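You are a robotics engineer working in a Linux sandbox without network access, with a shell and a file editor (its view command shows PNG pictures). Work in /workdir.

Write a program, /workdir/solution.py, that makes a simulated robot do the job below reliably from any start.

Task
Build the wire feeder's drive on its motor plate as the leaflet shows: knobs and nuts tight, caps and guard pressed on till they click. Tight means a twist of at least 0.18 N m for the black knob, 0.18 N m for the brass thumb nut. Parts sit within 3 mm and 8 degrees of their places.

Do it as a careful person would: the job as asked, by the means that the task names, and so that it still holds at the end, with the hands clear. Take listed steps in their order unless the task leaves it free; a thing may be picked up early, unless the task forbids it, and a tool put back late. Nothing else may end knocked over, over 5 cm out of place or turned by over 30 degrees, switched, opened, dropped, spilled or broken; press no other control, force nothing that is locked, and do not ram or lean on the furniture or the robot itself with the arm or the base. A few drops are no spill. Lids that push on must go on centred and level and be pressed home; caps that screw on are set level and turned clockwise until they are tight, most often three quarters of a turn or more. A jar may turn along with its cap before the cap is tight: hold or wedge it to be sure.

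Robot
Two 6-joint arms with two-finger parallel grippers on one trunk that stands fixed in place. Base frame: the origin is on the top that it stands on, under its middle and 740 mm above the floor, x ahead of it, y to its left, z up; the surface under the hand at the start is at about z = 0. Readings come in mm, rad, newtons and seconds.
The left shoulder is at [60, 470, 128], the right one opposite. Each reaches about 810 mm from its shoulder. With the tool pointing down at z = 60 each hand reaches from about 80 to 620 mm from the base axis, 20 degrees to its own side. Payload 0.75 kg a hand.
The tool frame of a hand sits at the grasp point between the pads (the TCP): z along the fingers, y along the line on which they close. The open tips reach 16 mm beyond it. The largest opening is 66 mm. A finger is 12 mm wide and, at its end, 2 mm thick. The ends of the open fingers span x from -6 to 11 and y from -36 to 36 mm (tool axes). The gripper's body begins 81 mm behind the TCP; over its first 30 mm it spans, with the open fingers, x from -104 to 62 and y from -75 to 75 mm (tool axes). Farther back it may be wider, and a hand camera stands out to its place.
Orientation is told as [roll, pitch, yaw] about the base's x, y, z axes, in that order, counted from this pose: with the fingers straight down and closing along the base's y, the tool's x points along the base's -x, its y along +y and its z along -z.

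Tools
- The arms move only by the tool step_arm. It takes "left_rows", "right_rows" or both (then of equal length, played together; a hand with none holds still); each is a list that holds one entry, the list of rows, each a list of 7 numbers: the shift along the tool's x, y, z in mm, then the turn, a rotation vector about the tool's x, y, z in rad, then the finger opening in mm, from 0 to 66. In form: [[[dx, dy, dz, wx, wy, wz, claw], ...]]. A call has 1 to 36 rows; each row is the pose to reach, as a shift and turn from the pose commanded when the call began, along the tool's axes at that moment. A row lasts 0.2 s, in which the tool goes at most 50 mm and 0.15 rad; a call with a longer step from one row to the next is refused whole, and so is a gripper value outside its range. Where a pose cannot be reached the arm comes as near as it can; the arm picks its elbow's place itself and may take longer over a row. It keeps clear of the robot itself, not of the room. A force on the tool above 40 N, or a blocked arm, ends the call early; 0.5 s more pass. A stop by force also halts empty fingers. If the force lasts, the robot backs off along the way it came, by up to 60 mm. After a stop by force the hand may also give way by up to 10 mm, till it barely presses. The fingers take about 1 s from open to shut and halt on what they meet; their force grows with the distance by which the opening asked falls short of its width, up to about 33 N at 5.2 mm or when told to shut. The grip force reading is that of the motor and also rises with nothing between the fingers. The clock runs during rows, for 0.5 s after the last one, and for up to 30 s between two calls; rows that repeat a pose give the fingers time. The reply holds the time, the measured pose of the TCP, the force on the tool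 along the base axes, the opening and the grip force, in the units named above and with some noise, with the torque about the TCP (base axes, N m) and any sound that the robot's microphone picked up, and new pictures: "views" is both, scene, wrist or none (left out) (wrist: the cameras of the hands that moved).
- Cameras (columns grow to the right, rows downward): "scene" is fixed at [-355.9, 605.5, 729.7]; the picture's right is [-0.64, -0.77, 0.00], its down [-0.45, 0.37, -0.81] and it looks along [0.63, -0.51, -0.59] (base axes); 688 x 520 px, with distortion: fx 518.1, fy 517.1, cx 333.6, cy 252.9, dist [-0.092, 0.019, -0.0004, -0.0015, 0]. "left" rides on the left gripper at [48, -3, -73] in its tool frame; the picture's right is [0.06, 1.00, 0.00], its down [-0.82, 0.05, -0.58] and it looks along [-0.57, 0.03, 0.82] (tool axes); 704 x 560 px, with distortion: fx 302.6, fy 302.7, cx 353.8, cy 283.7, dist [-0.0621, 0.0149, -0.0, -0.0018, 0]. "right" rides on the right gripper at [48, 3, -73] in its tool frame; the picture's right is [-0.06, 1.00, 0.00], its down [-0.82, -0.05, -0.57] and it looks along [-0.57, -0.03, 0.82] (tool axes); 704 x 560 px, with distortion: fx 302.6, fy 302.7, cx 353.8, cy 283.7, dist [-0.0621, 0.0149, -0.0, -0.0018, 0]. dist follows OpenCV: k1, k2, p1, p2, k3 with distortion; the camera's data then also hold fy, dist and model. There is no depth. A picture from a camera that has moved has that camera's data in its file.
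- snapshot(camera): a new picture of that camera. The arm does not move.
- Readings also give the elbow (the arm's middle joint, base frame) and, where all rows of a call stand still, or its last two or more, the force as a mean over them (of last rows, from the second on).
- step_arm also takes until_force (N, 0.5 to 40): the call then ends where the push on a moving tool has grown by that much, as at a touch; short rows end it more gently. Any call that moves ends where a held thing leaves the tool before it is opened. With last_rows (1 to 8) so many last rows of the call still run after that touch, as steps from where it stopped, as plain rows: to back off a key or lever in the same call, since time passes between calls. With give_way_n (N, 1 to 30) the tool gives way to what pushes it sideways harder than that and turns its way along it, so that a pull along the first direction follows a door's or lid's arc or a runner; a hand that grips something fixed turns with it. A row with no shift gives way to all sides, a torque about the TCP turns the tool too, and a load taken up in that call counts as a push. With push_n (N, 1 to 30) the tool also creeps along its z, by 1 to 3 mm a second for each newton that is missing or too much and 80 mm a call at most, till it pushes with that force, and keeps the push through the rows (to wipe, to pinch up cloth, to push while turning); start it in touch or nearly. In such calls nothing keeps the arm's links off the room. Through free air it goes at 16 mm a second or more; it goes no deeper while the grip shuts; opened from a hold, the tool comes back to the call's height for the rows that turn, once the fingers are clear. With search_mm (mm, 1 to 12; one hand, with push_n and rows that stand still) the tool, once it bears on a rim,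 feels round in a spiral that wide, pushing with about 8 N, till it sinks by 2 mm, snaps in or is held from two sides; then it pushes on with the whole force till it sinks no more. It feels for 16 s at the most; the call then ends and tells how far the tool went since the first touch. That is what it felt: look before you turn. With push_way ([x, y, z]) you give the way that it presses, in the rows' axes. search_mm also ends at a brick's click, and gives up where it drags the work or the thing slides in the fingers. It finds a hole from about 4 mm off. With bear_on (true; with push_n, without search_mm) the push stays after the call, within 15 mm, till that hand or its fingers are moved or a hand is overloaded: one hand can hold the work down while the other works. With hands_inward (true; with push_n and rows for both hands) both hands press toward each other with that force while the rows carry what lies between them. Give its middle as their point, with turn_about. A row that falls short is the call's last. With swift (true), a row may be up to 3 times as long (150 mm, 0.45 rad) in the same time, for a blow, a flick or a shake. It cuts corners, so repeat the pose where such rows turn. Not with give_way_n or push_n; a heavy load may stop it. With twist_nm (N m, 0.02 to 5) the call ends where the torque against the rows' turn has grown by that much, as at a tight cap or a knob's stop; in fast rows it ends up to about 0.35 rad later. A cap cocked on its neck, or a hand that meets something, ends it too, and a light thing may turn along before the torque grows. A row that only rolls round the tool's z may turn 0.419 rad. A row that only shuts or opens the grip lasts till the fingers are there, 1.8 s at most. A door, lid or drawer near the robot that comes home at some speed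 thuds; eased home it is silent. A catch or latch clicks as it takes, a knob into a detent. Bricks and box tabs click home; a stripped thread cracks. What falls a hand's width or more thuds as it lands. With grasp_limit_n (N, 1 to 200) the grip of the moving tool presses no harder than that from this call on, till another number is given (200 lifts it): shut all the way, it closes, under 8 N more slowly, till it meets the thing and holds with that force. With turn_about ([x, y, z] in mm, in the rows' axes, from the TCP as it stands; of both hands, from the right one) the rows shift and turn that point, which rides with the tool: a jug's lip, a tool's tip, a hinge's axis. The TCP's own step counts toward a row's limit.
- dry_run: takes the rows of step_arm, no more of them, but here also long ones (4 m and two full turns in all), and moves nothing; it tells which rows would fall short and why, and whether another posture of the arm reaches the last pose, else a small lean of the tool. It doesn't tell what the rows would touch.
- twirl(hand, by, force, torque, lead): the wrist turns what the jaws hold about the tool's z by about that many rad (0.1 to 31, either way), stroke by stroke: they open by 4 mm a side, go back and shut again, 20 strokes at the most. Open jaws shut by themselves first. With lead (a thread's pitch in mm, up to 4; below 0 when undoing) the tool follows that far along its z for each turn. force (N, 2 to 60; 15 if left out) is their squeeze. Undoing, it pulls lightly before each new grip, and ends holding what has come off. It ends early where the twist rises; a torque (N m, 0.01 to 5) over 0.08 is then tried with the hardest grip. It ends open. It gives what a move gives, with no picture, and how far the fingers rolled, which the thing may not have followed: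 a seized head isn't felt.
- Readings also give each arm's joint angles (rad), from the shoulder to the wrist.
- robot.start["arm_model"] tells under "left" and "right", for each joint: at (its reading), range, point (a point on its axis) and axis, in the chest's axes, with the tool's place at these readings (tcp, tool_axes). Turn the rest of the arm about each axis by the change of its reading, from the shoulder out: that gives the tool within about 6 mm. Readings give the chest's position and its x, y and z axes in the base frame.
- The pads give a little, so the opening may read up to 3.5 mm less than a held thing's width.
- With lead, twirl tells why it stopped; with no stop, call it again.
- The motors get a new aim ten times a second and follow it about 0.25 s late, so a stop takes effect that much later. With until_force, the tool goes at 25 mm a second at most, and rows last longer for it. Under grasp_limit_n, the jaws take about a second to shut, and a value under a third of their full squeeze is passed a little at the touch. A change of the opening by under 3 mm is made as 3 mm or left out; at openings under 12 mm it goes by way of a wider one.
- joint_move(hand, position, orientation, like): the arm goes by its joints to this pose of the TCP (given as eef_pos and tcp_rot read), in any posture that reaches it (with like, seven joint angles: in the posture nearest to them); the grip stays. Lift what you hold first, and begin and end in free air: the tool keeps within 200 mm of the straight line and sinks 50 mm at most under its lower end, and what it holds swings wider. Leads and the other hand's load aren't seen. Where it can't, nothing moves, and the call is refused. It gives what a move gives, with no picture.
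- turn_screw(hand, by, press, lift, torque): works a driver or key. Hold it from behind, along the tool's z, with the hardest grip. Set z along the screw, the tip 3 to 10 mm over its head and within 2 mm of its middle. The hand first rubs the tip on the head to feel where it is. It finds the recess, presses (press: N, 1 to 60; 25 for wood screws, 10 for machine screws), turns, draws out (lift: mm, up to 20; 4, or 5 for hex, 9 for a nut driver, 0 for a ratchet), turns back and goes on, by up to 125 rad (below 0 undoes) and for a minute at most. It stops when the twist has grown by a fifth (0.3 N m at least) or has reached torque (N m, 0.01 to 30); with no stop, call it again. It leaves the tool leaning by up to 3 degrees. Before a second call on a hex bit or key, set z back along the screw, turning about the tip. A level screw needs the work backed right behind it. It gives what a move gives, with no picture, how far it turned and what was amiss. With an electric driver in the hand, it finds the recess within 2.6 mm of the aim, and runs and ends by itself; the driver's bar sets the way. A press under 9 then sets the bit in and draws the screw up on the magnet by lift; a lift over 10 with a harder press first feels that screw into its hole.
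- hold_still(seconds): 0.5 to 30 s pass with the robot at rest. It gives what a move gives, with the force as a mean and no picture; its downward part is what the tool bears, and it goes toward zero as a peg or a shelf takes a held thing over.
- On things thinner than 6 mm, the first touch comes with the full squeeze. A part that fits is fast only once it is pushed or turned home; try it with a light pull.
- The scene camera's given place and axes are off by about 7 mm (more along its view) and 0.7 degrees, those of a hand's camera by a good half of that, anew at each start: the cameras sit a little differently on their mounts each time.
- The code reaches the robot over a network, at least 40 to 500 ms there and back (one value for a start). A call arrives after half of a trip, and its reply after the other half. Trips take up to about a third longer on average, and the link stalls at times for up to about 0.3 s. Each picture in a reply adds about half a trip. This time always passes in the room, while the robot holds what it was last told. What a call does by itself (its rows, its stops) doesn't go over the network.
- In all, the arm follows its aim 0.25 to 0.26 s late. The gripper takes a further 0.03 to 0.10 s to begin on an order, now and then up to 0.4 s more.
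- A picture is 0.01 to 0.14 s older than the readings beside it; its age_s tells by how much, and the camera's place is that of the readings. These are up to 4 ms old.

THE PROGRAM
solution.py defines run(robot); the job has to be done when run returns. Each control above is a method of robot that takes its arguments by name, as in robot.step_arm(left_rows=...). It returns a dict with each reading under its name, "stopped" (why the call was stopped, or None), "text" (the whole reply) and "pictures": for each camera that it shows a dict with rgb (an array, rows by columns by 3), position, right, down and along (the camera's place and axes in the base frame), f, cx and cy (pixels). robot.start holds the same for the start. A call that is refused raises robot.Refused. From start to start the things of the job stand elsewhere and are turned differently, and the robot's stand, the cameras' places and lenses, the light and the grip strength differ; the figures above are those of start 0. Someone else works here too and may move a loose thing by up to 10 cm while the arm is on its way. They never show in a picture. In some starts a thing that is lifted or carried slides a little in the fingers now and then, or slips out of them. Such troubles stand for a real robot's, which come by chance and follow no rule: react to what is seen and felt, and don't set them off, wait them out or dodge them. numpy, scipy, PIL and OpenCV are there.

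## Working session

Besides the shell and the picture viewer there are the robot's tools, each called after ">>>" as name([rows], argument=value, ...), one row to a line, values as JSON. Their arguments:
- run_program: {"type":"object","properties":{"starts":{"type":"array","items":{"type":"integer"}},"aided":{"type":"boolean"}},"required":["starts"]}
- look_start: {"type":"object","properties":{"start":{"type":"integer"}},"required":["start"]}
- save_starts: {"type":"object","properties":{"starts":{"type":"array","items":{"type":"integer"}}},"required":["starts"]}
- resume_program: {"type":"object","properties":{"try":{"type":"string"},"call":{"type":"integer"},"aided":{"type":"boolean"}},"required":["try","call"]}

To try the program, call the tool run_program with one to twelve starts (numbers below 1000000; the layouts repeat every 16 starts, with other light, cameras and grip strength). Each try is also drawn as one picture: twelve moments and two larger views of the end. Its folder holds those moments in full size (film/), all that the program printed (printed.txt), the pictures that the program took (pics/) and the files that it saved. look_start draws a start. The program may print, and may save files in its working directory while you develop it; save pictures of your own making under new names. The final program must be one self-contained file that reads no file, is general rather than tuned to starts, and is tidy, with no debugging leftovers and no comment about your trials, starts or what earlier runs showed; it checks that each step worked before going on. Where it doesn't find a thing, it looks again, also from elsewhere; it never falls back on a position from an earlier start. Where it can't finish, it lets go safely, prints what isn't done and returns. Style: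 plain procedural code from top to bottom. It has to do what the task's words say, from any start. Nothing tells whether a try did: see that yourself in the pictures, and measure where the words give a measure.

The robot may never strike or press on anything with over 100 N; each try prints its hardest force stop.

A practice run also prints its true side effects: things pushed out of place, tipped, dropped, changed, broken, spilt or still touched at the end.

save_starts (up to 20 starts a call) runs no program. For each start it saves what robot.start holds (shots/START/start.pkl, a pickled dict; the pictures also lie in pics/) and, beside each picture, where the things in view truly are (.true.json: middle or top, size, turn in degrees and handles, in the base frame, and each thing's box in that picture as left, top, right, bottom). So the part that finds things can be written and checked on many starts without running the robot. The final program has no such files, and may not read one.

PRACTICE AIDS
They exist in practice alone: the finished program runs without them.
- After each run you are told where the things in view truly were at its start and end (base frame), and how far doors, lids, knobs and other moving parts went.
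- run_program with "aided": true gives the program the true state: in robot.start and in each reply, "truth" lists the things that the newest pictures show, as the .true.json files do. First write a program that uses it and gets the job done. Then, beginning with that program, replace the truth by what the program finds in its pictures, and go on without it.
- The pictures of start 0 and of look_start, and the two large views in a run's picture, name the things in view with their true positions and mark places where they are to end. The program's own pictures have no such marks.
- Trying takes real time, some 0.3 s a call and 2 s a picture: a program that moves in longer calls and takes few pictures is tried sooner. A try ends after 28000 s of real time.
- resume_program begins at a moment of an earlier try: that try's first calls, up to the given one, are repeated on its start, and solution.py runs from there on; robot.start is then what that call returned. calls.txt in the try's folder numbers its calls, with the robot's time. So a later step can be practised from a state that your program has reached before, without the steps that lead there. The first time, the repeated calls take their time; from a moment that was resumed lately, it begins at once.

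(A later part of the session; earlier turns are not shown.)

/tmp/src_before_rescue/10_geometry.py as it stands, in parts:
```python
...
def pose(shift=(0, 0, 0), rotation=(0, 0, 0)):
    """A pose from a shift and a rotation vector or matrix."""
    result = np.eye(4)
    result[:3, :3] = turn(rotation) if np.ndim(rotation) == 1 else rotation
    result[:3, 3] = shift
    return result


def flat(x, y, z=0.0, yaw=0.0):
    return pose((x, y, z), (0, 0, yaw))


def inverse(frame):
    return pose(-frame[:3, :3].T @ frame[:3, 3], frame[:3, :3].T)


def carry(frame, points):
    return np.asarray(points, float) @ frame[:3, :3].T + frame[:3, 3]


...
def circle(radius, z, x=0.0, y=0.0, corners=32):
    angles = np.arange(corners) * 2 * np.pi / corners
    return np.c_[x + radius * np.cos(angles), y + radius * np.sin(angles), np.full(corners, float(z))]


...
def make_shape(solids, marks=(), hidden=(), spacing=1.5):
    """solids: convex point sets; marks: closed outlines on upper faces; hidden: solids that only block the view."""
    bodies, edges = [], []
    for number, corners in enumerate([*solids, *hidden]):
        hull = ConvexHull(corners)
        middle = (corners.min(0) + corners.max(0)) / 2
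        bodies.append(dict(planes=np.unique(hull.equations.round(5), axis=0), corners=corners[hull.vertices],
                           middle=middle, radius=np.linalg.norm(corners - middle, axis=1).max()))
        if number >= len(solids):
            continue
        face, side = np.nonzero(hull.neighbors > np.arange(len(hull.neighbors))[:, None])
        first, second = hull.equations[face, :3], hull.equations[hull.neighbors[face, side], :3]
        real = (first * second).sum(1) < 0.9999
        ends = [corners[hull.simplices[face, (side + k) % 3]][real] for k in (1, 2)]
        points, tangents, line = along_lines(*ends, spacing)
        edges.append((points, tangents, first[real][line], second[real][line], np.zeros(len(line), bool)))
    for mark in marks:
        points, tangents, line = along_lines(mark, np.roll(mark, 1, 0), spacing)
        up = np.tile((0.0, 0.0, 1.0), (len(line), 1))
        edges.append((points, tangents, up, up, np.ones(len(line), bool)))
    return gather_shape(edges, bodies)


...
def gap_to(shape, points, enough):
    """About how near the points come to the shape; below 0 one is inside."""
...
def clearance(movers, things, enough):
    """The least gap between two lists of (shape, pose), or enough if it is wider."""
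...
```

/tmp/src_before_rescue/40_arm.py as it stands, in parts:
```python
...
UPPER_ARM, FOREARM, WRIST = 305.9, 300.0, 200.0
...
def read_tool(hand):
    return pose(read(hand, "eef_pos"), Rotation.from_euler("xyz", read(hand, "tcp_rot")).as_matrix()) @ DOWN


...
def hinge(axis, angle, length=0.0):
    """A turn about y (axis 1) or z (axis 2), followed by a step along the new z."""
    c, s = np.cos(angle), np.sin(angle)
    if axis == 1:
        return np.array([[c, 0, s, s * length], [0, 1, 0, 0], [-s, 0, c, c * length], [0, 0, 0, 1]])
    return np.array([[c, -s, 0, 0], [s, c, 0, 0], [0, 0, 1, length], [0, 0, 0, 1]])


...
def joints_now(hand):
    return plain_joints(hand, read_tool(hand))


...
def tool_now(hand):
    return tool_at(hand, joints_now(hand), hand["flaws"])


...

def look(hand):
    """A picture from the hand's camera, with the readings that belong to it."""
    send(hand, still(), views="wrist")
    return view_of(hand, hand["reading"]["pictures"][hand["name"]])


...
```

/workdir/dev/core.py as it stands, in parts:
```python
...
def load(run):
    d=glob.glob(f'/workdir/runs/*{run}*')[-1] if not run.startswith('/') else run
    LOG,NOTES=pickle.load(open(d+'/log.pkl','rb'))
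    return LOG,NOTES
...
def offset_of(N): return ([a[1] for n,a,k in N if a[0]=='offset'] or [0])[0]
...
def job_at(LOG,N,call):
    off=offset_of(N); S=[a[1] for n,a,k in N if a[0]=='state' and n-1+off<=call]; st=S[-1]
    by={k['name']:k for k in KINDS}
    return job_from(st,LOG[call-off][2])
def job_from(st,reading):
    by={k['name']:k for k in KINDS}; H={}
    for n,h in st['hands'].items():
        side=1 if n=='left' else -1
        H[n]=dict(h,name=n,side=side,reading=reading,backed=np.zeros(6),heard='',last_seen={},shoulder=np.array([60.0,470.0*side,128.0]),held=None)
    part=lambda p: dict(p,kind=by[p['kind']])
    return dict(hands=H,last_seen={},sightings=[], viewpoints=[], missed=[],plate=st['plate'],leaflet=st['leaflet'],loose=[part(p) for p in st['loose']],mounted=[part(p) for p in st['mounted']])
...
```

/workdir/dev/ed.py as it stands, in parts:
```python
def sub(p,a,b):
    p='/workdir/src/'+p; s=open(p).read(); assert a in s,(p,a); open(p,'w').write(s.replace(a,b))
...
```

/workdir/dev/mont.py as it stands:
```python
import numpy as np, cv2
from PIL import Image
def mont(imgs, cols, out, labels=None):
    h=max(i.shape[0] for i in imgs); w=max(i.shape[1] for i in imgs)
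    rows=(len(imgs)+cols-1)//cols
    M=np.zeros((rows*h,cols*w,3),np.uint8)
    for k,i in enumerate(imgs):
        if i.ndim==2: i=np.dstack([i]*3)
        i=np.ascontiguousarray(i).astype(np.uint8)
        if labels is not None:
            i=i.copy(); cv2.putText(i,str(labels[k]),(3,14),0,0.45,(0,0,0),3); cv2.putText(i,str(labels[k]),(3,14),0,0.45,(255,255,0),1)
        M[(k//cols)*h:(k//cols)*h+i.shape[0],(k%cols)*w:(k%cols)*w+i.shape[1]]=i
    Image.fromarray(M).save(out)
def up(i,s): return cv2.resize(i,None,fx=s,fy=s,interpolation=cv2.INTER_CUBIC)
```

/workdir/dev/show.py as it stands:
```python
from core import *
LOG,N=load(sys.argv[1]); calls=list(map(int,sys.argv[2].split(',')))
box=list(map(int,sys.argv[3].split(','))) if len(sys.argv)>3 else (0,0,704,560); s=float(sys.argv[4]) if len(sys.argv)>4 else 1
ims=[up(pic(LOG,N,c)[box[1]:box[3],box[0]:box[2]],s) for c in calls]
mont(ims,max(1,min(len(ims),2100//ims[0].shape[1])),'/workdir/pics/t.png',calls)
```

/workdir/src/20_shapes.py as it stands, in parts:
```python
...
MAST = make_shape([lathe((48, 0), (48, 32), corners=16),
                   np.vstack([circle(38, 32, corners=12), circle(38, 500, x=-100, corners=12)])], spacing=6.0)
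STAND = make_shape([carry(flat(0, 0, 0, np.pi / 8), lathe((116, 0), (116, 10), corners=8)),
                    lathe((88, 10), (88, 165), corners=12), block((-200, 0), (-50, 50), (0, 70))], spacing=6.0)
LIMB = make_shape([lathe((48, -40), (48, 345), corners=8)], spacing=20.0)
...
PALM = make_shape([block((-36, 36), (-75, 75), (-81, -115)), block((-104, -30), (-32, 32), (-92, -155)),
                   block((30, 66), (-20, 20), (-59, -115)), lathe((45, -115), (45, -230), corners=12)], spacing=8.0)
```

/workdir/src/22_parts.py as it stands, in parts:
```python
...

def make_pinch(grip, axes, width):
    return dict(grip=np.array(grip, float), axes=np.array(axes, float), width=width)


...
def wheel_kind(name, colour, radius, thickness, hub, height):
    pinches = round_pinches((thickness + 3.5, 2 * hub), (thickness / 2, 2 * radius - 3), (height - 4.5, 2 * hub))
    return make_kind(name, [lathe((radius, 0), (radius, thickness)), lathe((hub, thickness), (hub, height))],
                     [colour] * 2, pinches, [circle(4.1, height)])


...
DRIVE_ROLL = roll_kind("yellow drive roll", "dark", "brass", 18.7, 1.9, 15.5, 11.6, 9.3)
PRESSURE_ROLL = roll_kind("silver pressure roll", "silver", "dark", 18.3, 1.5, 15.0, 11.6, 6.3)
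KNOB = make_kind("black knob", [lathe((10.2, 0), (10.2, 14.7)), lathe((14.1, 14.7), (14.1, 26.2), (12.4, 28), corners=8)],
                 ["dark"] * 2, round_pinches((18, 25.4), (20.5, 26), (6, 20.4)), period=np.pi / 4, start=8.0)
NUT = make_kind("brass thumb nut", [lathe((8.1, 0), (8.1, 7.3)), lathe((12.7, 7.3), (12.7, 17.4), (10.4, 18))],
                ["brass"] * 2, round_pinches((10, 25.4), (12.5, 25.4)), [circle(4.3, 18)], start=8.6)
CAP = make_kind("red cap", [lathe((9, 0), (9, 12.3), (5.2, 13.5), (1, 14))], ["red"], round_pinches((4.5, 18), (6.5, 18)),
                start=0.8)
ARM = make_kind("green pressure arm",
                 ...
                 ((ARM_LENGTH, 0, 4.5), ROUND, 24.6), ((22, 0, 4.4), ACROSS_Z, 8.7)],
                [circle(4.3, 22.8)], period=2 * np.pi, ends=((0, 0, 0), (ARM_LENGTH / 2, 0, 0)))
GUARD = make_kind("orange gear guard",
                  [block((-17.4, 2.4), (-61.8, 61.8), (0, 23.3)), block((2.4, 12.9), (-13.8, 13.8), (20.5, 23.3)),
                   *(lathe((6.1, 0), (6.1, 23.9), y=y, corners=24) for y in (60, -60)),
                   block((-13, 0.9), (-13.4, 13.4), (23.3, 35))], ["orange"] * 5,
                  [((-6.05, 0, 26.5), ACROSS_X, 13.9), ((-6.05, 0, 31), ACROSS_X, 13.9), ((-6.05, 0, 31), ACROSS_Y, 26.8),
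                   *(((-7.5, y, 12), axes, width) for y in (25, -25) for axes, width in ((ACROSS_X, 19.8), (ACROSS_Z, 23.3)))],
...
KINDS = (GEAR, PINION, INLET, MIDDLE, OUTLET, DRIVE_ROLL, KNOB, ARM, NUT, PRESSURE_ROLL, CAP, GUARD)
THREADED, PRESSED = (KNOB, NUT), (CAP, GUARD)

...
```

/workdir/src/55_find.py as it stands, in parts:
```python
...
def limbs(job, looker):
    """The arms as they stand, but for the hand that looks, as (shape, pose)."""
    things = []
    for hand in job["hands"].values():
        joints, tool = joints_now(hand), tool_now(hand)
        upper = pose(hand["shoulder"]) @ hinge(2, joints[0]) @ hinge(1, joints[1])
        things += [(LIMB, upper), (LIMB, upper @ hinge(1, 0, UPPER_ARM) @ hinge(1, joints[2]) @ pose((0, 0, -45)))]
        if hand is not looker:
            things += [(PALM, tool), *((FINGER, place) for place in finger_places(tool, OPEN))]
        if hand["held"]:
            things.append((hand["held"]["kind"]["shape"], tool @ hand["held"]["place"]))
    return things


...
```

View /workdir/pics/t.png

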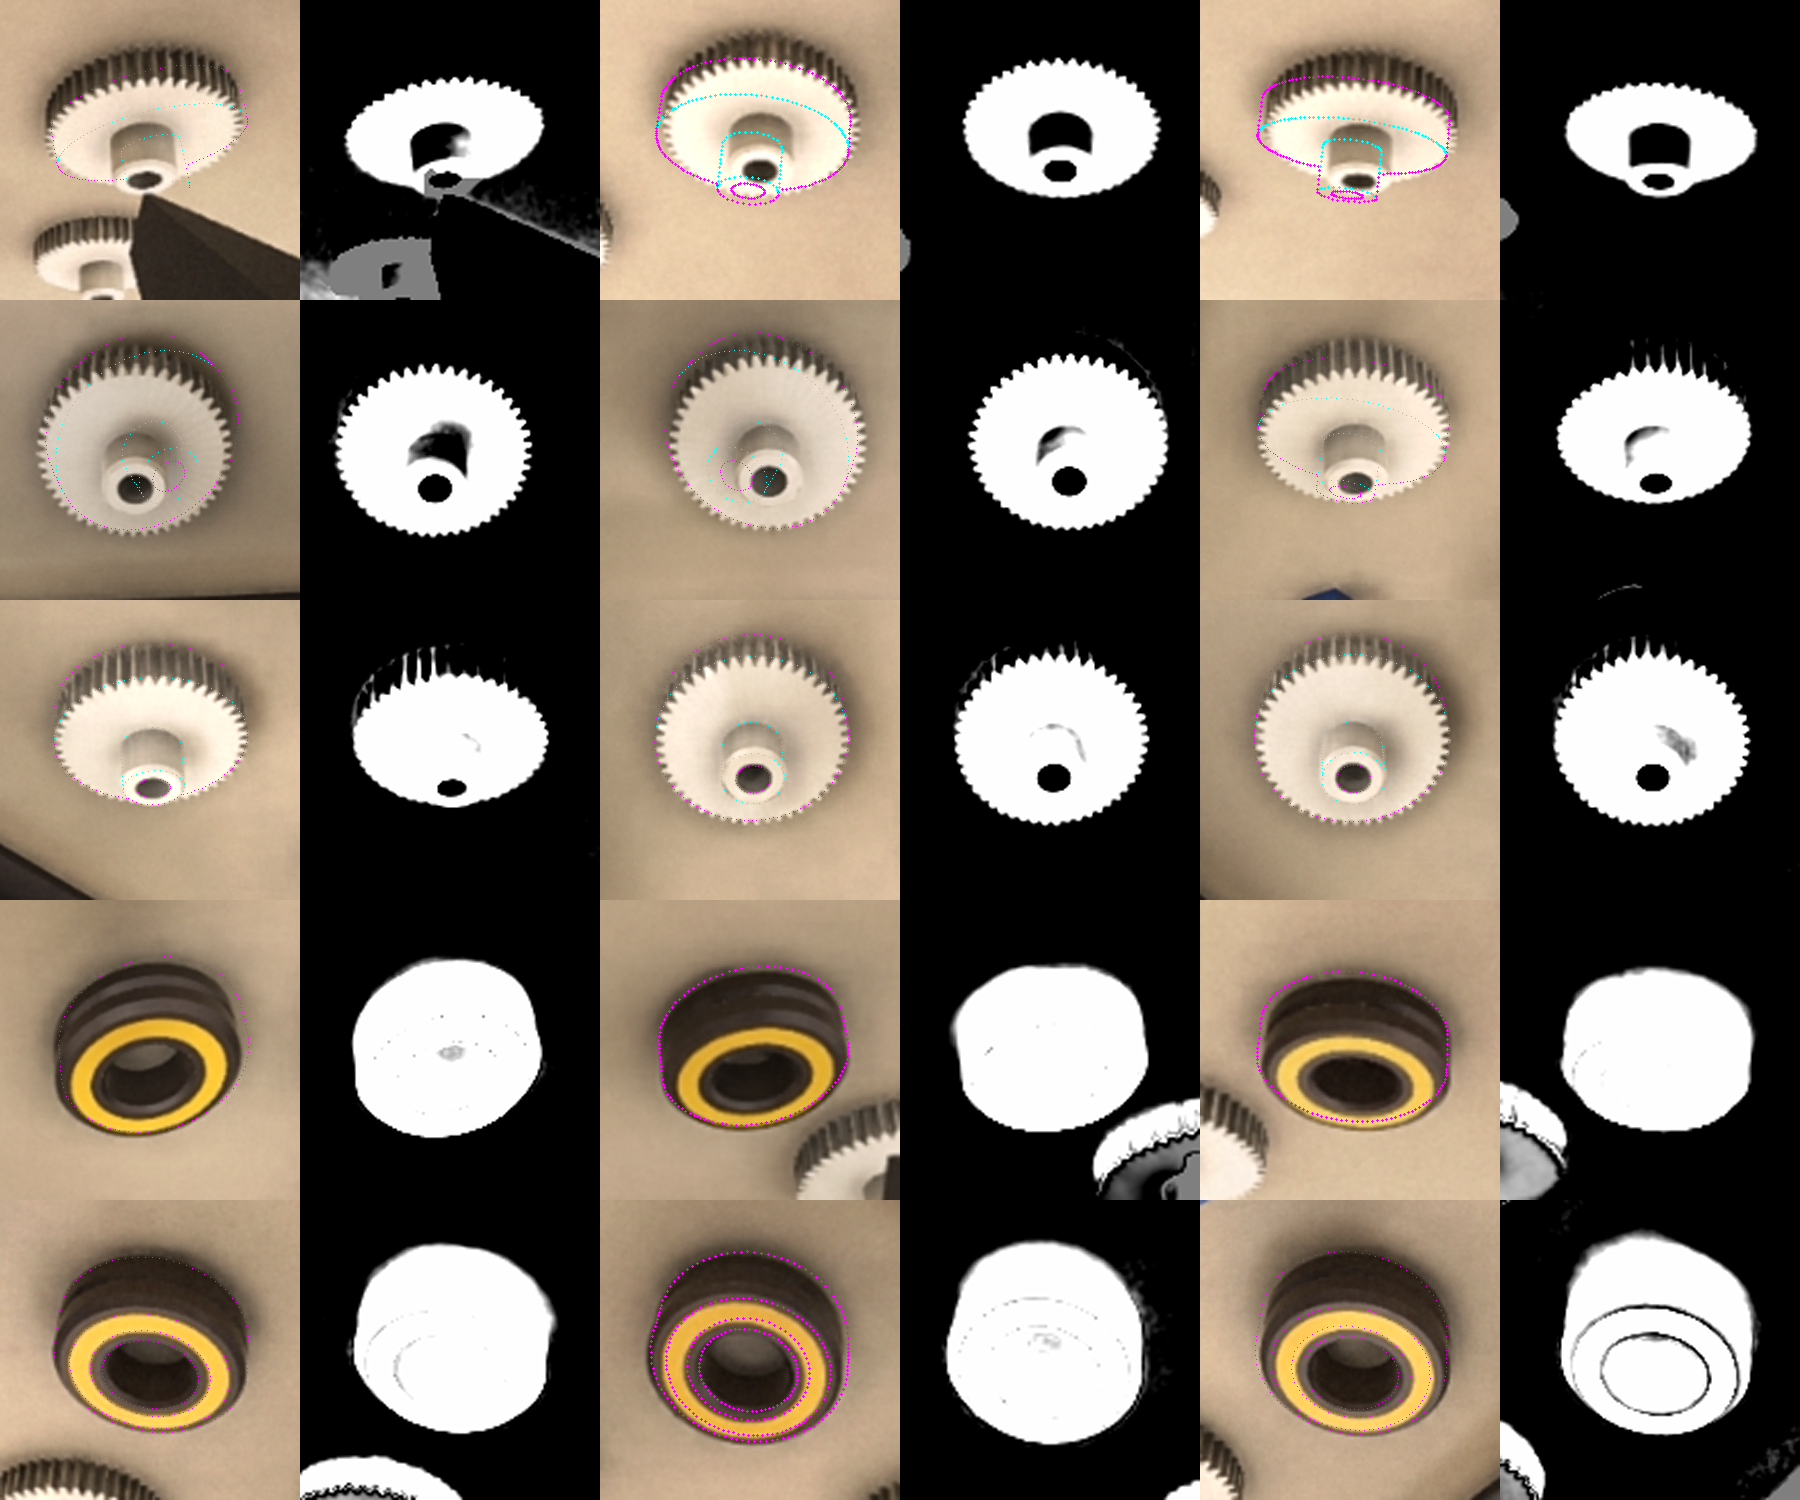

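```bash
cd /workdir/dev && grep -l "robot's body" ../runs/*/said.txt ../runs/*/printed.txt; cat > t5.py <<'EOF'
from core import *
LOG,N=load('026'); off=offset_of(N)
job=job_at(LOG,N,378)
def arm_pts(h):
    j=joints_now(h); up=pose(h['shoulder'])@hinge(2,j[0])@hinge(1,j[1],UPPER_ARM); wr=up@hinge(1,j[2],FOREARM); return up[:3,3],wr[:3,3],read_tool(h)
res=[]
for i,(name,kw,r) in enumerate(LOG):
    for n,h in job['hands'].items():
        if n+'_rows' not in kw: continue
        h['reading']=r; e,w,t=arm_pts(h)
        g=clearance([(PALM,t)],[(MAST,np.eye(4))],150.)
        fore=np.linspace(e,w,20); gf=gap_to(MAST,fore,150.)
        if "body" in r['text'] or g<45 or gf<70: print(i+off,n,'wrist',w,'tcp',t[:3,3],'palm',round(g),'fore',round(gf),'BODY' if 'body' in r['text'] else '')
EOF
python3 t5.py | head -50; python3 show.py 026 444 0,0,704,560 1 >/dev/null; ls ../start0/pics
```

```text
../runs/015_start0/said.txt
../runs/021_start2/said.txt
../runs/024_start4/said.txt
../runs/026_start4/said.txt
76 left wrist [ 66.6  122.66 190.48] tcp [141.   -0.2  51.3] palm 15 fore 120 
77 left wrist [ 66.16 122.31 189.86] tcp [140.2   0.7  49.4] palm 15 fore 119 
78 left wrist [ 66.11 122.25 189.75] tcp [140.2   1.   49. ] palm 15 fore 119 
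79 left wrist [ 52.52 149.12 221.69] tcp [126.5  24.9  83.5] palm 25 fore 133 
81 left wrist [129.61  68.57 273.89] tcp [133.   16.2  80.9] palm 41 fore 150 
82 left wrist [129.51  68.67 273.59] tcp [133.   16.3  80.6] palm 41 fore 150 
83 left wrist [ 79.65 -40.44 274.07] tcp [136.4  -8.3  85. ] palm 30 fore 90 
84 left wrist [ 79.65 -40.54 274.17] tcp [136.4  -8.4  85.1] palm 29 fore 90 
85 left wrist [180.62 -34.31 279.59] tcp [154.3   2.1  84.7] palm 41 fore 150 
90 left wrist [ 34.81 176.16 189.96] tcp [112.2  49.2  56.2] palm 24 fore 150 
91 left wrist [ 46.14 166.82 173.08] tcp [121.2  38.8  39. ] palm 24 fore 144 
92 left wrist [ 44.62 163.   175.69] tcp [119.2  34.4  41.9] palm 21 fore 140 
93 left wrist [ 46.48 165.29 175.08] tcp [121.4  37.5  40.7] palm 24 fore 143 
94 left wrist [ 59.62 143.56 153.21] tcp [133.9  16.8  17.5] palm 14 fore 124 
95 left wrist [ 59.44 143.62 152.81] tcp [133.8  16.6  17.4] palm 13 fore 124 
96 left wrist [ 59.17 142.91 152.61] tcp [133.2  15.7  17.2] palm 13 fore 123 
97 left wrist [ 48.59  66.31 247.58] tcp [154.8 114.8  85.2] palm 21 fore 76 
98 left wrist [ 94.73  39.68 221.09] tcp [160.7 157.8  73.8] palm 20 fore 102 
99 left wrist [ 94.73  39.88 220.89] tcp [160.7 158.   73.6] palm 19 fore 102 
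100 left wrist [ 95.38  39.06 182.28] tcp [163.8 159.   37.6] palm 22 fore 95 
101 left wrist [ 94.26  37.7  166.7 ] tcp [164.1 157.4  22.5] palm 15 fore 90 
102 left wrist [ 94.25  37.72 166.72] tcp [164.1 157.4  22.5] palm 15 fore 90 
103 left wrist [ 80.56  13.99 198.9 ] tcp [149.  132.8  53.3] palm 13 fore 78 
109 left wrist [ 10.46 150.84 242.27] tcp [128.6 152.5  80.9] palm 43 fore 123 
110 left wrist [ 10.46 150.94 242.07] tcp [128.6 152.6  80.7] palm 43 fore 123 
141 left wrist [118.54 142.01 193.83] tcp [118.6  -0.2  53.2] palm 30 fore 150 
142 left wrist [118.82 142.75 192.49] tcp [118.    1.1  51.3] palm 30 fore 150 
143 left wrist [118.76 143.11 191.92] tcp [118.2   0.9  51.3] palm 29 fore 150 
144 left wrist [119.59 171.61 223.61] tcp [119.7  28.7  83.7] palm 38 fore 150 
145 left wrist [150.    67.78 275.47] tcp [124.3  20.7  82.8] palm 34 fore 150 
146 left wrist [150.05  63.87 276.18] tcp [124.3  19.8  82.8] palm 40 fore 150 
147 left wrist [149.8   63.86 276.28] tcp [124.4  19.6  82.9] palm 39 fore 150 
149 right wrist [110.23 -67.13 276.32] tcp [115.9  -8.8  85.1] palm 26 fore 135 
150 right wrist [110.33 -67.03 276.32] tcp [116.   -8.7  85.1] palm 26 fore 135 
157 right wrist [ 88.83 -44.19 291.01] tcp [133.9 -48.3  96.2] palm 44 fore 112 
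158 right wrist [ 60.49 -46.64 275.24] tcp [127.9 -41.9  87. ] palm 22 fore 82 
159 right wrist [ 60.49 -46.74 275.04] tcp [127.9 -42.   86.8] palm 22 fore 82 
160 right wrist [166.64 -70.78 255.97] tcp [152.5 -51.5  57.4] palm 38 fore 150 
161 right wrist [162.44 -66.98 233.48] tcp [147.9 -48.1  34.9] palm 34 fore 150 
162 right wrist [160.08 -65.91 214.95] tcp [146.1 -46.4  16.4] palm 31 fore 150 
163 right wrist [160.08 -66.01 214.75] tcp [146.1 -46.5  16.2] palm 31 fore 150 
164 right wrist [159.85 -65.61 214.49] tcp [145.8 -46.5  15.9] palm 32 fore 150 
165 right wrist [  -4.36 -160.45  238.28] tcp [118.7 -81.7 101.7] palm 31 fore 128 
166 right wrist [ -20.6  -155.05  209.51] tcp [103.5 -75.4  74.4] palm 15 fore 117 
167 right wrist [ -20.56 -155.06  209.31] tcp [103.6 -75.5  74.2] palm 15 fore 117 
168 right wrist [ -15.5  -157.38  172.16] tcp [107.6 -79.   35.4] palm 17 fore 119 
169 right wrist [ -15.62 -155.9   157.96] tcp [107.5 -77.9  21. ] palm 15 fore 117 
170 right wrist [ -15.48 -155.65  158.  ] tcp [107.5 -79.1  20.1] palm 14 fore 116 
171 right wrist [ -42.04 -171.77  190.78] tcp [ 80.6 -91.5  54.7] palm 18 fore 131 
173 right wrist [ -13.84 -154.63  240.73] tcp [ 87.1 -92.6  79.6] palm 22 fore 120 
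000_left.json
000_left.png
000_right.json
000_right.png
000_scene.json
000_scene.png
```

View /workdir/runs/026_start4/film.png

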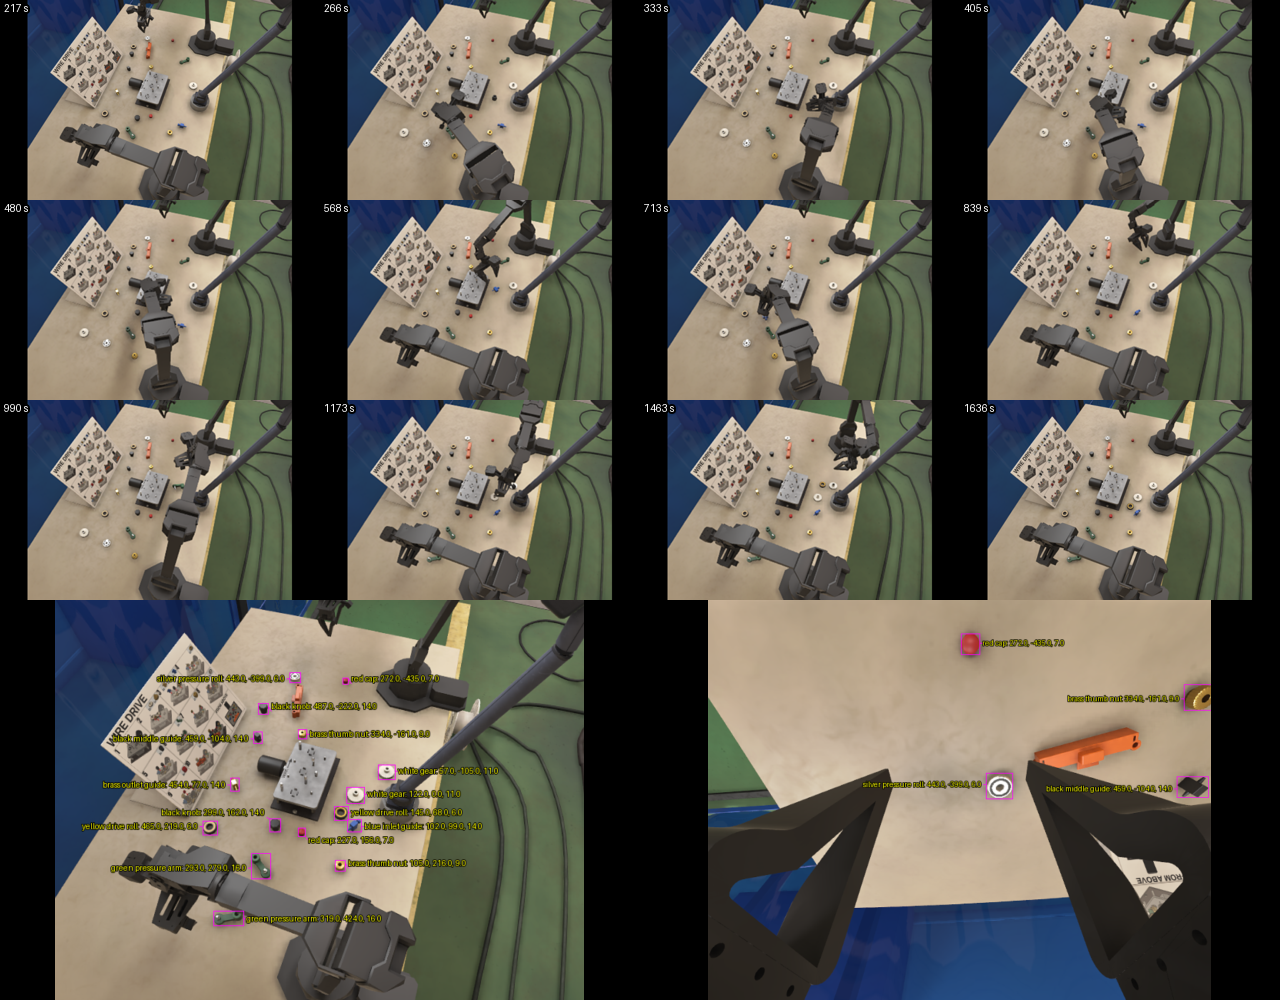

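```bash
cd /workdir/dev && cat > t5.py <<'EOF'
from core import *
for run in ('015','021','024','026'):
    LOG,N=load(run); off=offset_of(N)
    st=[a[1] for n,a,k in N if a[0]=='state'][0]; job=job_from(st,LOG[0][2])
    for i,(name,kw,r) in enumerate(LOG):
        for n,h in job['hands'].items():
            if n+'_rows' not in kw: continue
            h['reading']=r; j=joints_now(h); t=read_tool(h); w=t[:3,3]-200*t[:3,2]
            g=clearance([(PALM,t)],[(MAST,np.eye(4))],150.)
            line=[l for l in r['text'].split('\n') if "robot's body" in l]
            if line or g<8:
                ax=np.linspace((0,0,0),(-100,0,500),200); loc=carry(inverse(t),ax); d=[gap_to(PALM,p[None],300.) for p in loc]
                print(run,i+off,n,'wrist',w.round(),'tcp',t[:3,3].round(),'palm',round(g),'mast in tool',loc[np.argmin(d)].round(),'h',ax[np.argmin(d)][2].round(),j.round(2),line[0][-32:] if line else '')
EOF
python3 t5.py | cut -c1-220
```

```text
015 255 right wrist [  8. -91. 295.] tcp [ 42. -81.  98.] palm -9 mast in tool [ -13. -103.  -55.] h 146.0 [ 1.71  0.36  1.62 -0.19  1.14 -1.87] dy; short by 8.0 mm and 0.0 rad)
015 256 right wrist [  8. -91. 295.] tcp [ 42. -81.  98.] palm -10 mast in tool [ -14. -103.  -55.] h 146.0 [ 1.71  0.36  1.62 -0.2   1.14 -1.86] 
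021 444 right wrist [  72. -314.  236.] tcp [  71. -315.   36.] palm 150 mast in tool [-191. -283. -274.] h 309.0 [ 1.49 -0.25  2.5   0.    0.9  -1.46] dy; short by 4.0 mm and 0.0 rad)
021 446 right wrist [  71. -315.  231.] tcp [  72. -313.   31.] palm 150 mast in tool [-187. -286. -273.] h 307.0 [ 1.5  -0.24  2.52 -0.    0.86 -1.46] ; short by 4.0 mm and 0.017 rad)
021 447 right wrist [  68. -314.  229.] tcp [  71. -313.   29.] palm 150 mast in tool [-182. -287. -277.] h 307.0 [ 1.52 -0.23  2.52 -0.02  0.85 -1.43] ; short by 4.0 mm and 0.017 rad)
021 450 right wrist [  71. -313.  229.] tcp [  71. -314.   29.] palm 150 mast in tool [-188. -282. -279.] h 307.0 [ 1.5  -0.23  2.51 -0.    0.86 -1.45] ; short by 3.0 mm and 0.017 rad)
021 451 right wrist [  70. -314.  230.] tcp [  73. -313.   30.] palm 150 mast in tool [-185. -286. -277.] h 307.0 [ 1.5  -0.23  2.52 -0.02  0.86 -1.45] dy; short by 3.0 mm and 0.0 rad)
021 452 right wrist [  71. -314.  230.] tcp [  71. -314.   30.] palm 150 mast in tool [-185. -286. -277.] h 307.0 [ 1.5  -0.24  2.52 -0.    0.86 -1.46] dy; short by 3.0 mm and 0.0 rad)
021 455 right wrist [  73. -314.  229.] tcp [  73. -314.   29.] palm 150 mast in tool [-189. -284. -275.] h 304.0 [ 1.49 -0.23  2.52  0.    0.86 -1.47] ; short by 4.0 mm and 0.017 rad)
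021 456 right wrist [  69. -314.  229.] tcp [  71. -313.   29.] palm 150 mast in tool [-183. -287. -278.] h 307.0 [ 1.51 -0.23  2.52 -0.02  0.85 -1.44] dy; short by 3.0 mm and 0.0 rad)
021 458 right wrist [  70. -312.  227.] tcp [  70. -314.   27.] palm 150 mast in tool [-188. -281. -282.] h 307.0 [ 1.51 -0.22  2.51  0.    0.85 -1.45] dy; short by 3.0 mm and 0.0 rad)
021 459 right wrist [  70. -315.  231.] tcp [  71. -313.   31.] palm 150 mast in tool [-185. -288. -272.] h 307.0 [ 1.51 -0.25  2.52 -0.01  0.86 -1.45] ; short by 3.0 mm and 0.017 rad)
021 460 right wrist [  70. -314.  230.] tcp [  72. -314.   30.] palm 150 mast in tool [-185. -286. -277.] h 307.0 [ 1.51 -0.24  2.52 -0.01  0.86 -1.45] dy; short by 4.0 mm and 0.0 rad)
021 465 right wrist [  72. -315.  252.] tcp [  71. -316.   52.] palm 150 mast in tool [-191. -285. -271.] h 322.0 [ 1.5  -0.31  2.47  0.01  0.99 -1.47] dy; short by 9.0 mm and 0.0 rad)
021 467 right wrist [  72. -314.  235.] tcp [  71. -315.   35.] palm 150 mast in tool [-189. -284. -275.] h 309.0 [ 1.49 -0.25  2.5   0.01  0.89 -1.47] dy; short by 4.0 mm and 0.0 rad)
021 469 right wrist [  70. -313.  229.] tcp [  72. -313.   30.] palm 150 mast in tool [-185. -285. -278.] h 307.0 [ 1.51 -0.23  2.52 -0.01  0.85 -1.44] dy; short by 3.0 mm and 0.0 rad)
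021 470 right wrist [  71. -314.  228.] tcp [  72. -314.   28.] palm 150 mast in tool [-187. -285. -275.] h 304.0 [ 1.5  -0.23  2.52 -0.    0.85 -1.46] ; short by 4.0 mm and 0.017 rad)
021 471 right wrist [  69. -315.  230.] tcp [  70. -313.   30.] palm 150 mast in tool [-184. -288. -275.] h 307.0 [ 1.51 -0.24  2.52 -0.01  0.85 -1.45] ; short by 4.0 mm and 0.017 rad)
021 473 right wrist [  71. -313.  230.] tcp [  72. -314.   30.] palm 150 mast in tool [-188. -283. -278.] h 307.0 [ 1.5  -0.23  2.51 -0.01  0.86 -1.45] dy; short by 3.0 mm and 0.0 rad)
021 474 right wrist [  71. -314.  230.] tcp [  72. -313.   30.] palm 150 mast in tool [-185. -287. -275.] h 307.0 [ 1.5  -0.24  2.52 -0.01  0.85 -1.46] ; short by 5.0 mm and 0.017 rad)
021 475 right wrist [  71. -314.  230.] tcp [  71. -314.   30.] palm 150 mast in tool [-185. -286. -276.] h 307.0 [ 1.5  -0.24  2.52 -0.    0.86 -1.46] ; short by 4.0 mm and 0.017 rad)
021 477 right wrist [  70. -314.  230.] tcp [  72. -314.   30.] palm 150 mast in tool [-187. -285. -278.] h 307.0 [ 1.51 -0.24  2.52 -0.02  0.86 -1.43] dy; short by 3.0 mm and 0.0 rad)
021 478 right wrist [  71. -314.  229.] tcp [  71. -313.   29.] palm 150 mast in tool [-186. -286. -276.] h 307.0 [ 1.5  -0.23  2.52 -0.    0.85 -1.46] dy; short by 3.0 mm and 0.0 rad)
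021 479 right wrist [  71. -314.  229.] tcp [  71. -314.   29.] palm 150 mast in tool [-186. -285. -277.] h 307.0 [ 1.5  -0.23  2.52 -0.    0.86 -1.46] ; short by 3.0 mm and 0.017 rad)
021 481 right wrist [  70. -315.  228.] tcp [  71. -313.   28.] palm 150 mast in tool [-185. -286. -275.] h 304.0 [ 1.51 -0.23  2.52 -0.01  0.84 -1.44] ; short by 4.0 mm and 0.017 rad)
021 482 right wrist [  70. -313.  229.] tcp [  71. -314.   29.] palm 150 mast in tool [-185. -284. -279.] h 307.0 [ 1.51 -0.23  2.52 -0.01  0.86 -1.44] ; short by 4.0 mm and 0.017 rad)
021 483 right wrist [  71. -314.  227.] tcp [  71. -314.   27.] palm 150 mast in tool [-185. -286. -275.] h 302.0 [ 1.5  -0.22  2.52 -0.    0.84 -1.47] dy; short by 4.0 mm and 0.0 rad)
021 489 right wrist [  71. -316.  249.] tcp [  70. -316.   49.] palm 150 mast in tool [ 191.  286. -269.] h 319.0 [ 1.5  -0.31  2.48  0.01  0.96  1.68] dy; short by 3.0 mm and 0.0 rad)
021 491 right wrist [  73. -316.  243.] tcp [  73. -316.   43.] palm 150 mast in tool [ 192.  284. -270.] h 312.0 [ 1.49 -0.29  2.49 -0.    0.94  1.68] dy; short by 4.0 mm and 0.0 rad)
021 494 right wrist [  72. -315.  230.] tcp [  74. -314.   30.] palm 150 mast in tool [ 186.  287. -273.] h 304.0 [ 1.49 -0.24  2.52 -0.01  0.86  1.67] ; short by 4.0 mm and 0.017 rad)
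024 182 right wrist [  50. -102.  225.] tcp [  57. -100.   25.] palm 6 mast in tool [-35. 117. -42.] h 65.0 [ 1.6   0.43  1.78 -0.05  0.92  0.74] 
024 183 right wrist [  50. -102.  225.] tcp [  57. -100.   25.] palm 6 mast in tool [-35. 116. -39.] h 63.0 [ 1.6   0.43  1.78 -0.05  0.92  0.74] 
024 184 right wrist [  49. -102.  225.] tcp [  57. -100.   25.] palm 6 mast in tool [-36. 116. -40.] h 63.0 [ 1.6   0.43  1.78 -0.05  0.92  0.74] 
024 185 right wrist [ 28. -83. 277.] tcp [ 35. -81.  77.] palm -14 mast in tool [-25.  98. -60.] h 136.0 [ 1.65  0.4   1.63 -0.04  1.11  0.78] y; short by 18.0 mm and 0.0 rad)
026 232 right wrist [  41. -141.  188.] tcp [111. -16.  48.] palm 7 mast in tool [ -21. -116.  -41.] h 60.0 [ 1.63  0.42  1.97 -1.46  0.39 -1.29] 
026 233 right wrist [  43. -142.  186.] tcp [111. -17.  46.] palm 6 mast in tool [ -19. -117.  -41.] h 60.0 [ 1.62  0.42  1.98 -1.49  0.38 -1.27] 
026 234 right wrist [  43. -142.  186.] tcp [111. -18.  46.] palm 7 mast in tool [ -21. -116.  -40.] h 58.0 [ 1.62  0.42  1.98 -1.49  0.39 -1.26] 
026 245 right wrist [103.  -5. 221.] tcp [102.   8.  22.] palm 2 mast in tool [-66.  96. -51.] h 73.0 [ 1.48  0.72  1.33  0.01  1.03 -0.74] 
026 246 right wrist [102.  -4. 221.] tcp [102.   8.  22.] palm 2 mast in tool [-66.  96. -51.] h 73.0 [ 1.48  0.72  1.33  0.01  1.03 -0.74] 
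026 247 right wrist [102.  -5. 220.] tcp [101.   8.  21.] palm 1 mast in tool [-66.  96. -52.] h 73.0 [ 1.48  0.72  1.33  0.01  1.03 -0.74] 
026 264 left wrist [ 48.  10. 237.] tcp [104. -55.  57.] palm 2 mast in tool [  69.  -71. -148.] h 158.0 [-1.6   0.67  1.35  0.41  0.82 -0.91] 
026 265 left wrist [ 50.   4. 223.] tcp [106. -63.  43.] palm 5 mast in tool [102. -56. -68.] h 58.0 [-1.59  0.71  1.34  0.42  0.78 -0.91] 
026 266 left wrist [ 57.  -4. 201.] tcp [114. -73.  22.] palm 6 mast in tool [102. -57. -97.] h 63.0 [-1.58  0.77  1.31  0.43  0.74 -0.92] 
026 267 left wrist [ 57.  -4. 202.] tcp [114. -73.  23.] palm 6 mast in tool [102. -56. -97.] h 63.0 [-1.58  0.77  1.31  0.43  0.74 -0.92] 
026 268 left wrist [ 58.  -4. 202.] tcp [114. -74.  23.] palm 6 mast in tool [102. -56. -97.] h 63.0 [-1.58  0.77  1.31  0.43  0.74 -0.92] 
026 361 right wrist [  36. -133.  241.] tcp [ 93. -32.  78.] palm 6 mast in tool [  3. 116. -41.] h 108.0 [ 1.64  0.32  1.88 -0.71  0.51  1.11] 
026 362 right wrist [  36. -132.  241.] tcp [ 93. -32.  78.] palm 6 mast in tool [  2. 116. -41.] h 108.0 [ 1.64  0.32  1.88 -0.71  0.52  1.1 ] 
026 365 right wrist [ 74. -63. 277.] tcp [109. -10.  88.] palm 7 mast in tool [ 45. 118. -40.] h 108.0 [ 1.54  0.46  1.55 -0.22  0.87  0.59] 
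026 366 right wrist [ 73. -64. 277.] tcp [109. -10.  87.] palm 7 mast in tool [ 44. 118. -40.] h 108.0 [ 1.54  0.46  1.55 -0.22  0.87  0.59] 
026 390 right wrist [ -79. -136.  182.] tcp [ 66. -97.  51.] palm 3 mast in tool [ 29. 113. -45.] h 60.0 [ 1.97  0.51  1.85 -0.95  1.16  2.3 ] 
026 391 right wrist [ -64. -132.  164.] tcp [ 81. -92.  31.] palm 1 mast in tool [ 41. 111. -46.] h 33.0 [ 1.92  0.55  1.86 -0.99  1.1   2.32] 
026 392 right wrist [ -64. -132.  163.] tcp [ 81. -93.  32.] palm 1 mast in tool [ 42. 112. -44.] h 30.0 [ 1.92  0.56  1.86 -0.99  1.11  2.32]  short by 22.0 mm and 0.052 rad)
026 393 right wrist [ -64. -132.  163.] tcp [ 81. -93.  32.] palm 1 mast in tool [ 42. 112. -44.] h 30.0 [ 1.92  0.56  1.86 -0.99  1.11  2.32] dy; short by 5.0 mm and 0.0 rad)
026 394 right wrist [ -64. -131.  164.] tcp [ 81. -93.  32.] palm 1 mast in tool [ 43. 111. -44.] h 30.0 [ 1.92  0.56  1.86 -0.99  1.11  2.32] 
026 395 right wrist [ -64. -131.  164.] tcp [ 81. -92.  32.] palm 1 mast in tool [ 41. 111. -46.] h 33.0 [ 1.92  0.56  1.86 -0.99  1.11  2.32] ; short by 8.0 mm and 0.017 rad)
026 396 right wrist [ -64. -131.  164.] tcp [ 81. -92.  32.] palm 1 mast in tool [ 41. 111. -46.] h 33.0 [ 1.92  0.56  1.86 -0.99  1.11  2.32] ; short by 9.0 mm and 0.017 rad)
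026 397 right wrist [ -64. -131.  164.] tcp [ 81. -92.  32.] palm 1 mast in tool [ 41. 111. -46.] h 33.0 [ 1.92  0.56  1.86 -0.99  1.11  2.32] ; short by 8.0 mm and 0.017 rad)
026 398 right wrist [ -64. -131.  164.] tcp [ 81. -92.  32.] palm 1 mast in tool [ 41. 111. -46.] h 33.0 [ 1.92  0.56  1.86 -0.99  1.11  2.32] 
026 399 right wrist [ -64. -131.  164.] tcp [ 81. -92.  32.] palm 0 mast in tool [ 41. 111. -46.] h 33.0 [ 1.92  0.56  1.86 -0.99  1.11  2.32] ; short by 8.0 mm and 0.017 rad)
026 400 right wrist [ -64. -131.  164.] tcp [ 81. -92.  32.] palm 0 mast in tool [ 41. 111. -46.] h 33.0 [ 1.92  0.56  1.86 -0.99  1.11  2.32] ; short by 9.0 mm and 0.017 rad)
026 401 right wrist [ -64. -131.  164.] tcp [ 81. -92.  32.] palm 0 mast in tool [ 42. 111. -46.] h 33.0 [ 1.92  0.55  1.86 -0.99  1.11  2.32] ; short by 8.0 mm and 0.017 rad)
026 402 right wrist [ -64. -131.  164.] tcp [ 81. -92.  32.] palm 1 mast in tool [ 42. 111. -46.] h 33.0 [ 1.92  0.55  1.86 -0.99  1.11  2.32] 
026 403 right wrist [ -64. -131.  164.] tcp [ 81. -92.  32.] palm 1 mast in tool [ 42. 111. -46.] h 33.0 [ 1.92  0.55  1.86 -0.99  1.11  2.32] ; short by 8.0 mm and 0.017 rad)
026 404 right wrist [ -65. -131.  164.] tcp [ 81. -92.  33.] palm 0 mast in tool [ 42. 111. -46.] h 33.0 [ 1.92  0.56  1.86 -0.99  1.11  2.32] ; short by 8.0 mm and 0.017 rad)
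026 405 right wrist [ -65. -131.  164.] tcp [ 81. -92.  33.] palm 0 mast in tool [ 42. 111. -46.] h 33.0 [ 1.92  0.56  1.86 -0.99  1.11  2.32] ; short by 8.0 mm and 0.017 rad)
026 406 right wrist [ -64. -131.  164.] tcp [ 81. -92.  33.] palm 0 mast in tool [ 42. 111. -46.] h 33.0 [ 1.92  0.55  1.86 -0.99  1.11  2.32] 
026 407 right wrist [ -64. -131.  164.] tcp [ 81. -92.  33.] palm 0 mast in tool [ 42. 111. -45.] h 33.0 [ 1.92  0.55  1.86 -0.99  1.11  2.32] ; short by 8.0 mm and 0.017 rad)
026 408 right wrist [ -64. -131.  164.] tcp [ 81. -92.  33.] palm 0 mast in tool [ 42. 111. -45.] h 33.0 [ 1.92  0.55  1.86 -0.99  1.11  2.32] ; short by 8.0 mm and 0.017 rad)
026 409 right wrist [ -65. -131.  165.] tcp [ 81. -92.  33.] palm 0 mast in tool [ 42. 111. -45.] h 33.0 [ 1.92  0.55  1.86 -0.99  1.11  2.32] ; short by 8.0 mm and 0.017 rad)
026 410 right wrist [ -65. -131.  165.] tcp [ 81. -92.  33.] palm 0 mast in tool [ 42. 111. -45.] h 33.0 [ 1.92  0.55  1.86 -0.99  1.11  2.32] 
026 411 right wrist [ -96. -137.  198.] tcp [ 49. -94.  66.] palm 0 mast in tool [  8. 109. -48.] h 95.0 [ 2.01  0.49  1.81 -0.92  1.21  2.28] 
026 432 right wrist [ 18. 114. 189.] tcp [148.  70.  44.] palm 15 mast in tool [-81. 122. -92.] h 50.0 [ 1.64  1.23  0.48 -0.7   1.74 -1.12]  short by 13.0 mm and 0.017 rad)
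026 433 right wrist [ 18. 114. 189.] tcp [148.  70.  44.] palm 15 mast in tool [-83. 122. -90.] h 48.0 [ 1.64  1.23  0.48 -0.7   1.74 -1.12] dy; short by 5.0 mm and 0.0 rad)
026 435 right wrist [ 18. 114. 189.] tcp [148.  70.  45.] palm 15 mast in tool [-83. 122. -90.] h 48.0 [ 1.64  1.23  0.48 -0.7   1.74 -1.12]  short by 11.0 mm and 0.017 rad)
```

```bash
cd /workdir/dev && cat > e1.py <<'EOF'
from ed import *
sub('10_geometry.py','marks: closed outlines on upper faces;','marks: closed outlines on upper faces or, below z = 0, underneath;')
sub('10_geometry.py','up = np.tile((0.0, 0.0, 1.0), (len(line), 1))','up = np.tile((0.0, 0.0, 1.0 if mark[0, 2] >= 0 else -1.0), (len(line), 1))')
sub('22_parts.py','''def make_pinch''','''def bore(radius, *heights, y=0.0):
    """The outlines of a hole underneath and at these heights."""
    return [circle(radius, z, y=y) for z in (-0.01, *heights)]


def make_pinch''')
sub('22_parts.py','[circle(4.1, height)]','bore(4.1, height)')
sub('22_parts.py','(6, 20.4)), period','(6, 20.4)), bore(4.2), period')
sub('22_parts.py','[circle(4.3, 18)]','bore(4.3, 18)')
sub('22_parts.py','''(6.5, 18)),
                start''','''(6.5, 18)),
                bore(3.0), start''')
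sub('22_parts.py','[circle(4.3, 22.8)]','bore(4.3, 22.8)')
sub('22_parts.py','THREADED, PRESSED = (KNOB, NUT), (CAP, GUARD)','THREADED, PRESSED, REVERSIBLE = (KNOB, NUT), (CAP, GUARD), (DRIVE_ROLL, PRESSURE_ROLL)')
sub('55_find.py','''        joints, tool = joints_now(hand), tool_now(hand)
        upper = pose(hand["shoulder"]) @ hinge(2, joints[0]) @ hinge(1, joints[1])
        things += [(LIMB, upper), (LIMB, upper @ hinge(1, 0, UPPER_ARM) @ hinge(1, joints[2]) @ pose((0, 0, -45)))]
''','''        tool = tool_now(hand)
        things += arm_bodies(hand, joints_now(hand))
''')
sub('40_arm.py','def look(hand):','''def arm_bodies(hand, joints):
    """The upper arm and the forearm, as (shape, pose)."""
    upper = pose(hand["shoulder"]) @ hinge(2, joints[0]) @ hinge(1, joints[1])
    return [(LIMB, upper), (LIMB, upper @ hinge(1, 0, UPPER_ARM) @ hinge(1, joints[2]) @ pose((0, 0, -45)))]


def look(hand):''')
EOF
python3 e1.py; cat > t5.py <<'EOF'
from core import *
for run in ('015','021','022','023_start9','024','026'):
    LOG,N=load(run); off=offset_of(N)
    st=[a[1] for n,a,k in N if a[0]=='state'][0]; job=job_from(st,LOG[0][2]); res=[]
    for i,(name,kw,r) in enumerate(LOG):
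        for n,h in job['hands'].items():
            if n+'_rows' not in kw: continue
            h['reading']=r; j=joints_now(h); t=read_tool(h)
            g=clearance(arm_bodies(h,j)[1:],[(MAST,np.eye(4))],50.); s=clearance([(PALM,t)],[(STAND,flat(*h['shoulder'][:2]))],50.)
            if g<25 or s<15: res.append((round(g),round(s),"body" in r['text']))
    print(run,sorted(set(res)))
EOF
python3 t5.py
```

```text
015 [(50, 6, False), (50, 8, False), (50, 9, False), (50, 10, False)]
021 [(50, -8, True), (50, -7, False), (50, -7, True), (50, -6, False), (50, -6, True), (50, -5, False), (50, -5, True), (50, -4, False), (50, -3, False), (50, -2, False)]
022 []
023_start9 []
024 []
026 [(-23, 50, False), (-22, 50, False), (-22, 50, True), (5, 50, False), (8, 50, False), (9, 50, False), (20, 50, False)]
```

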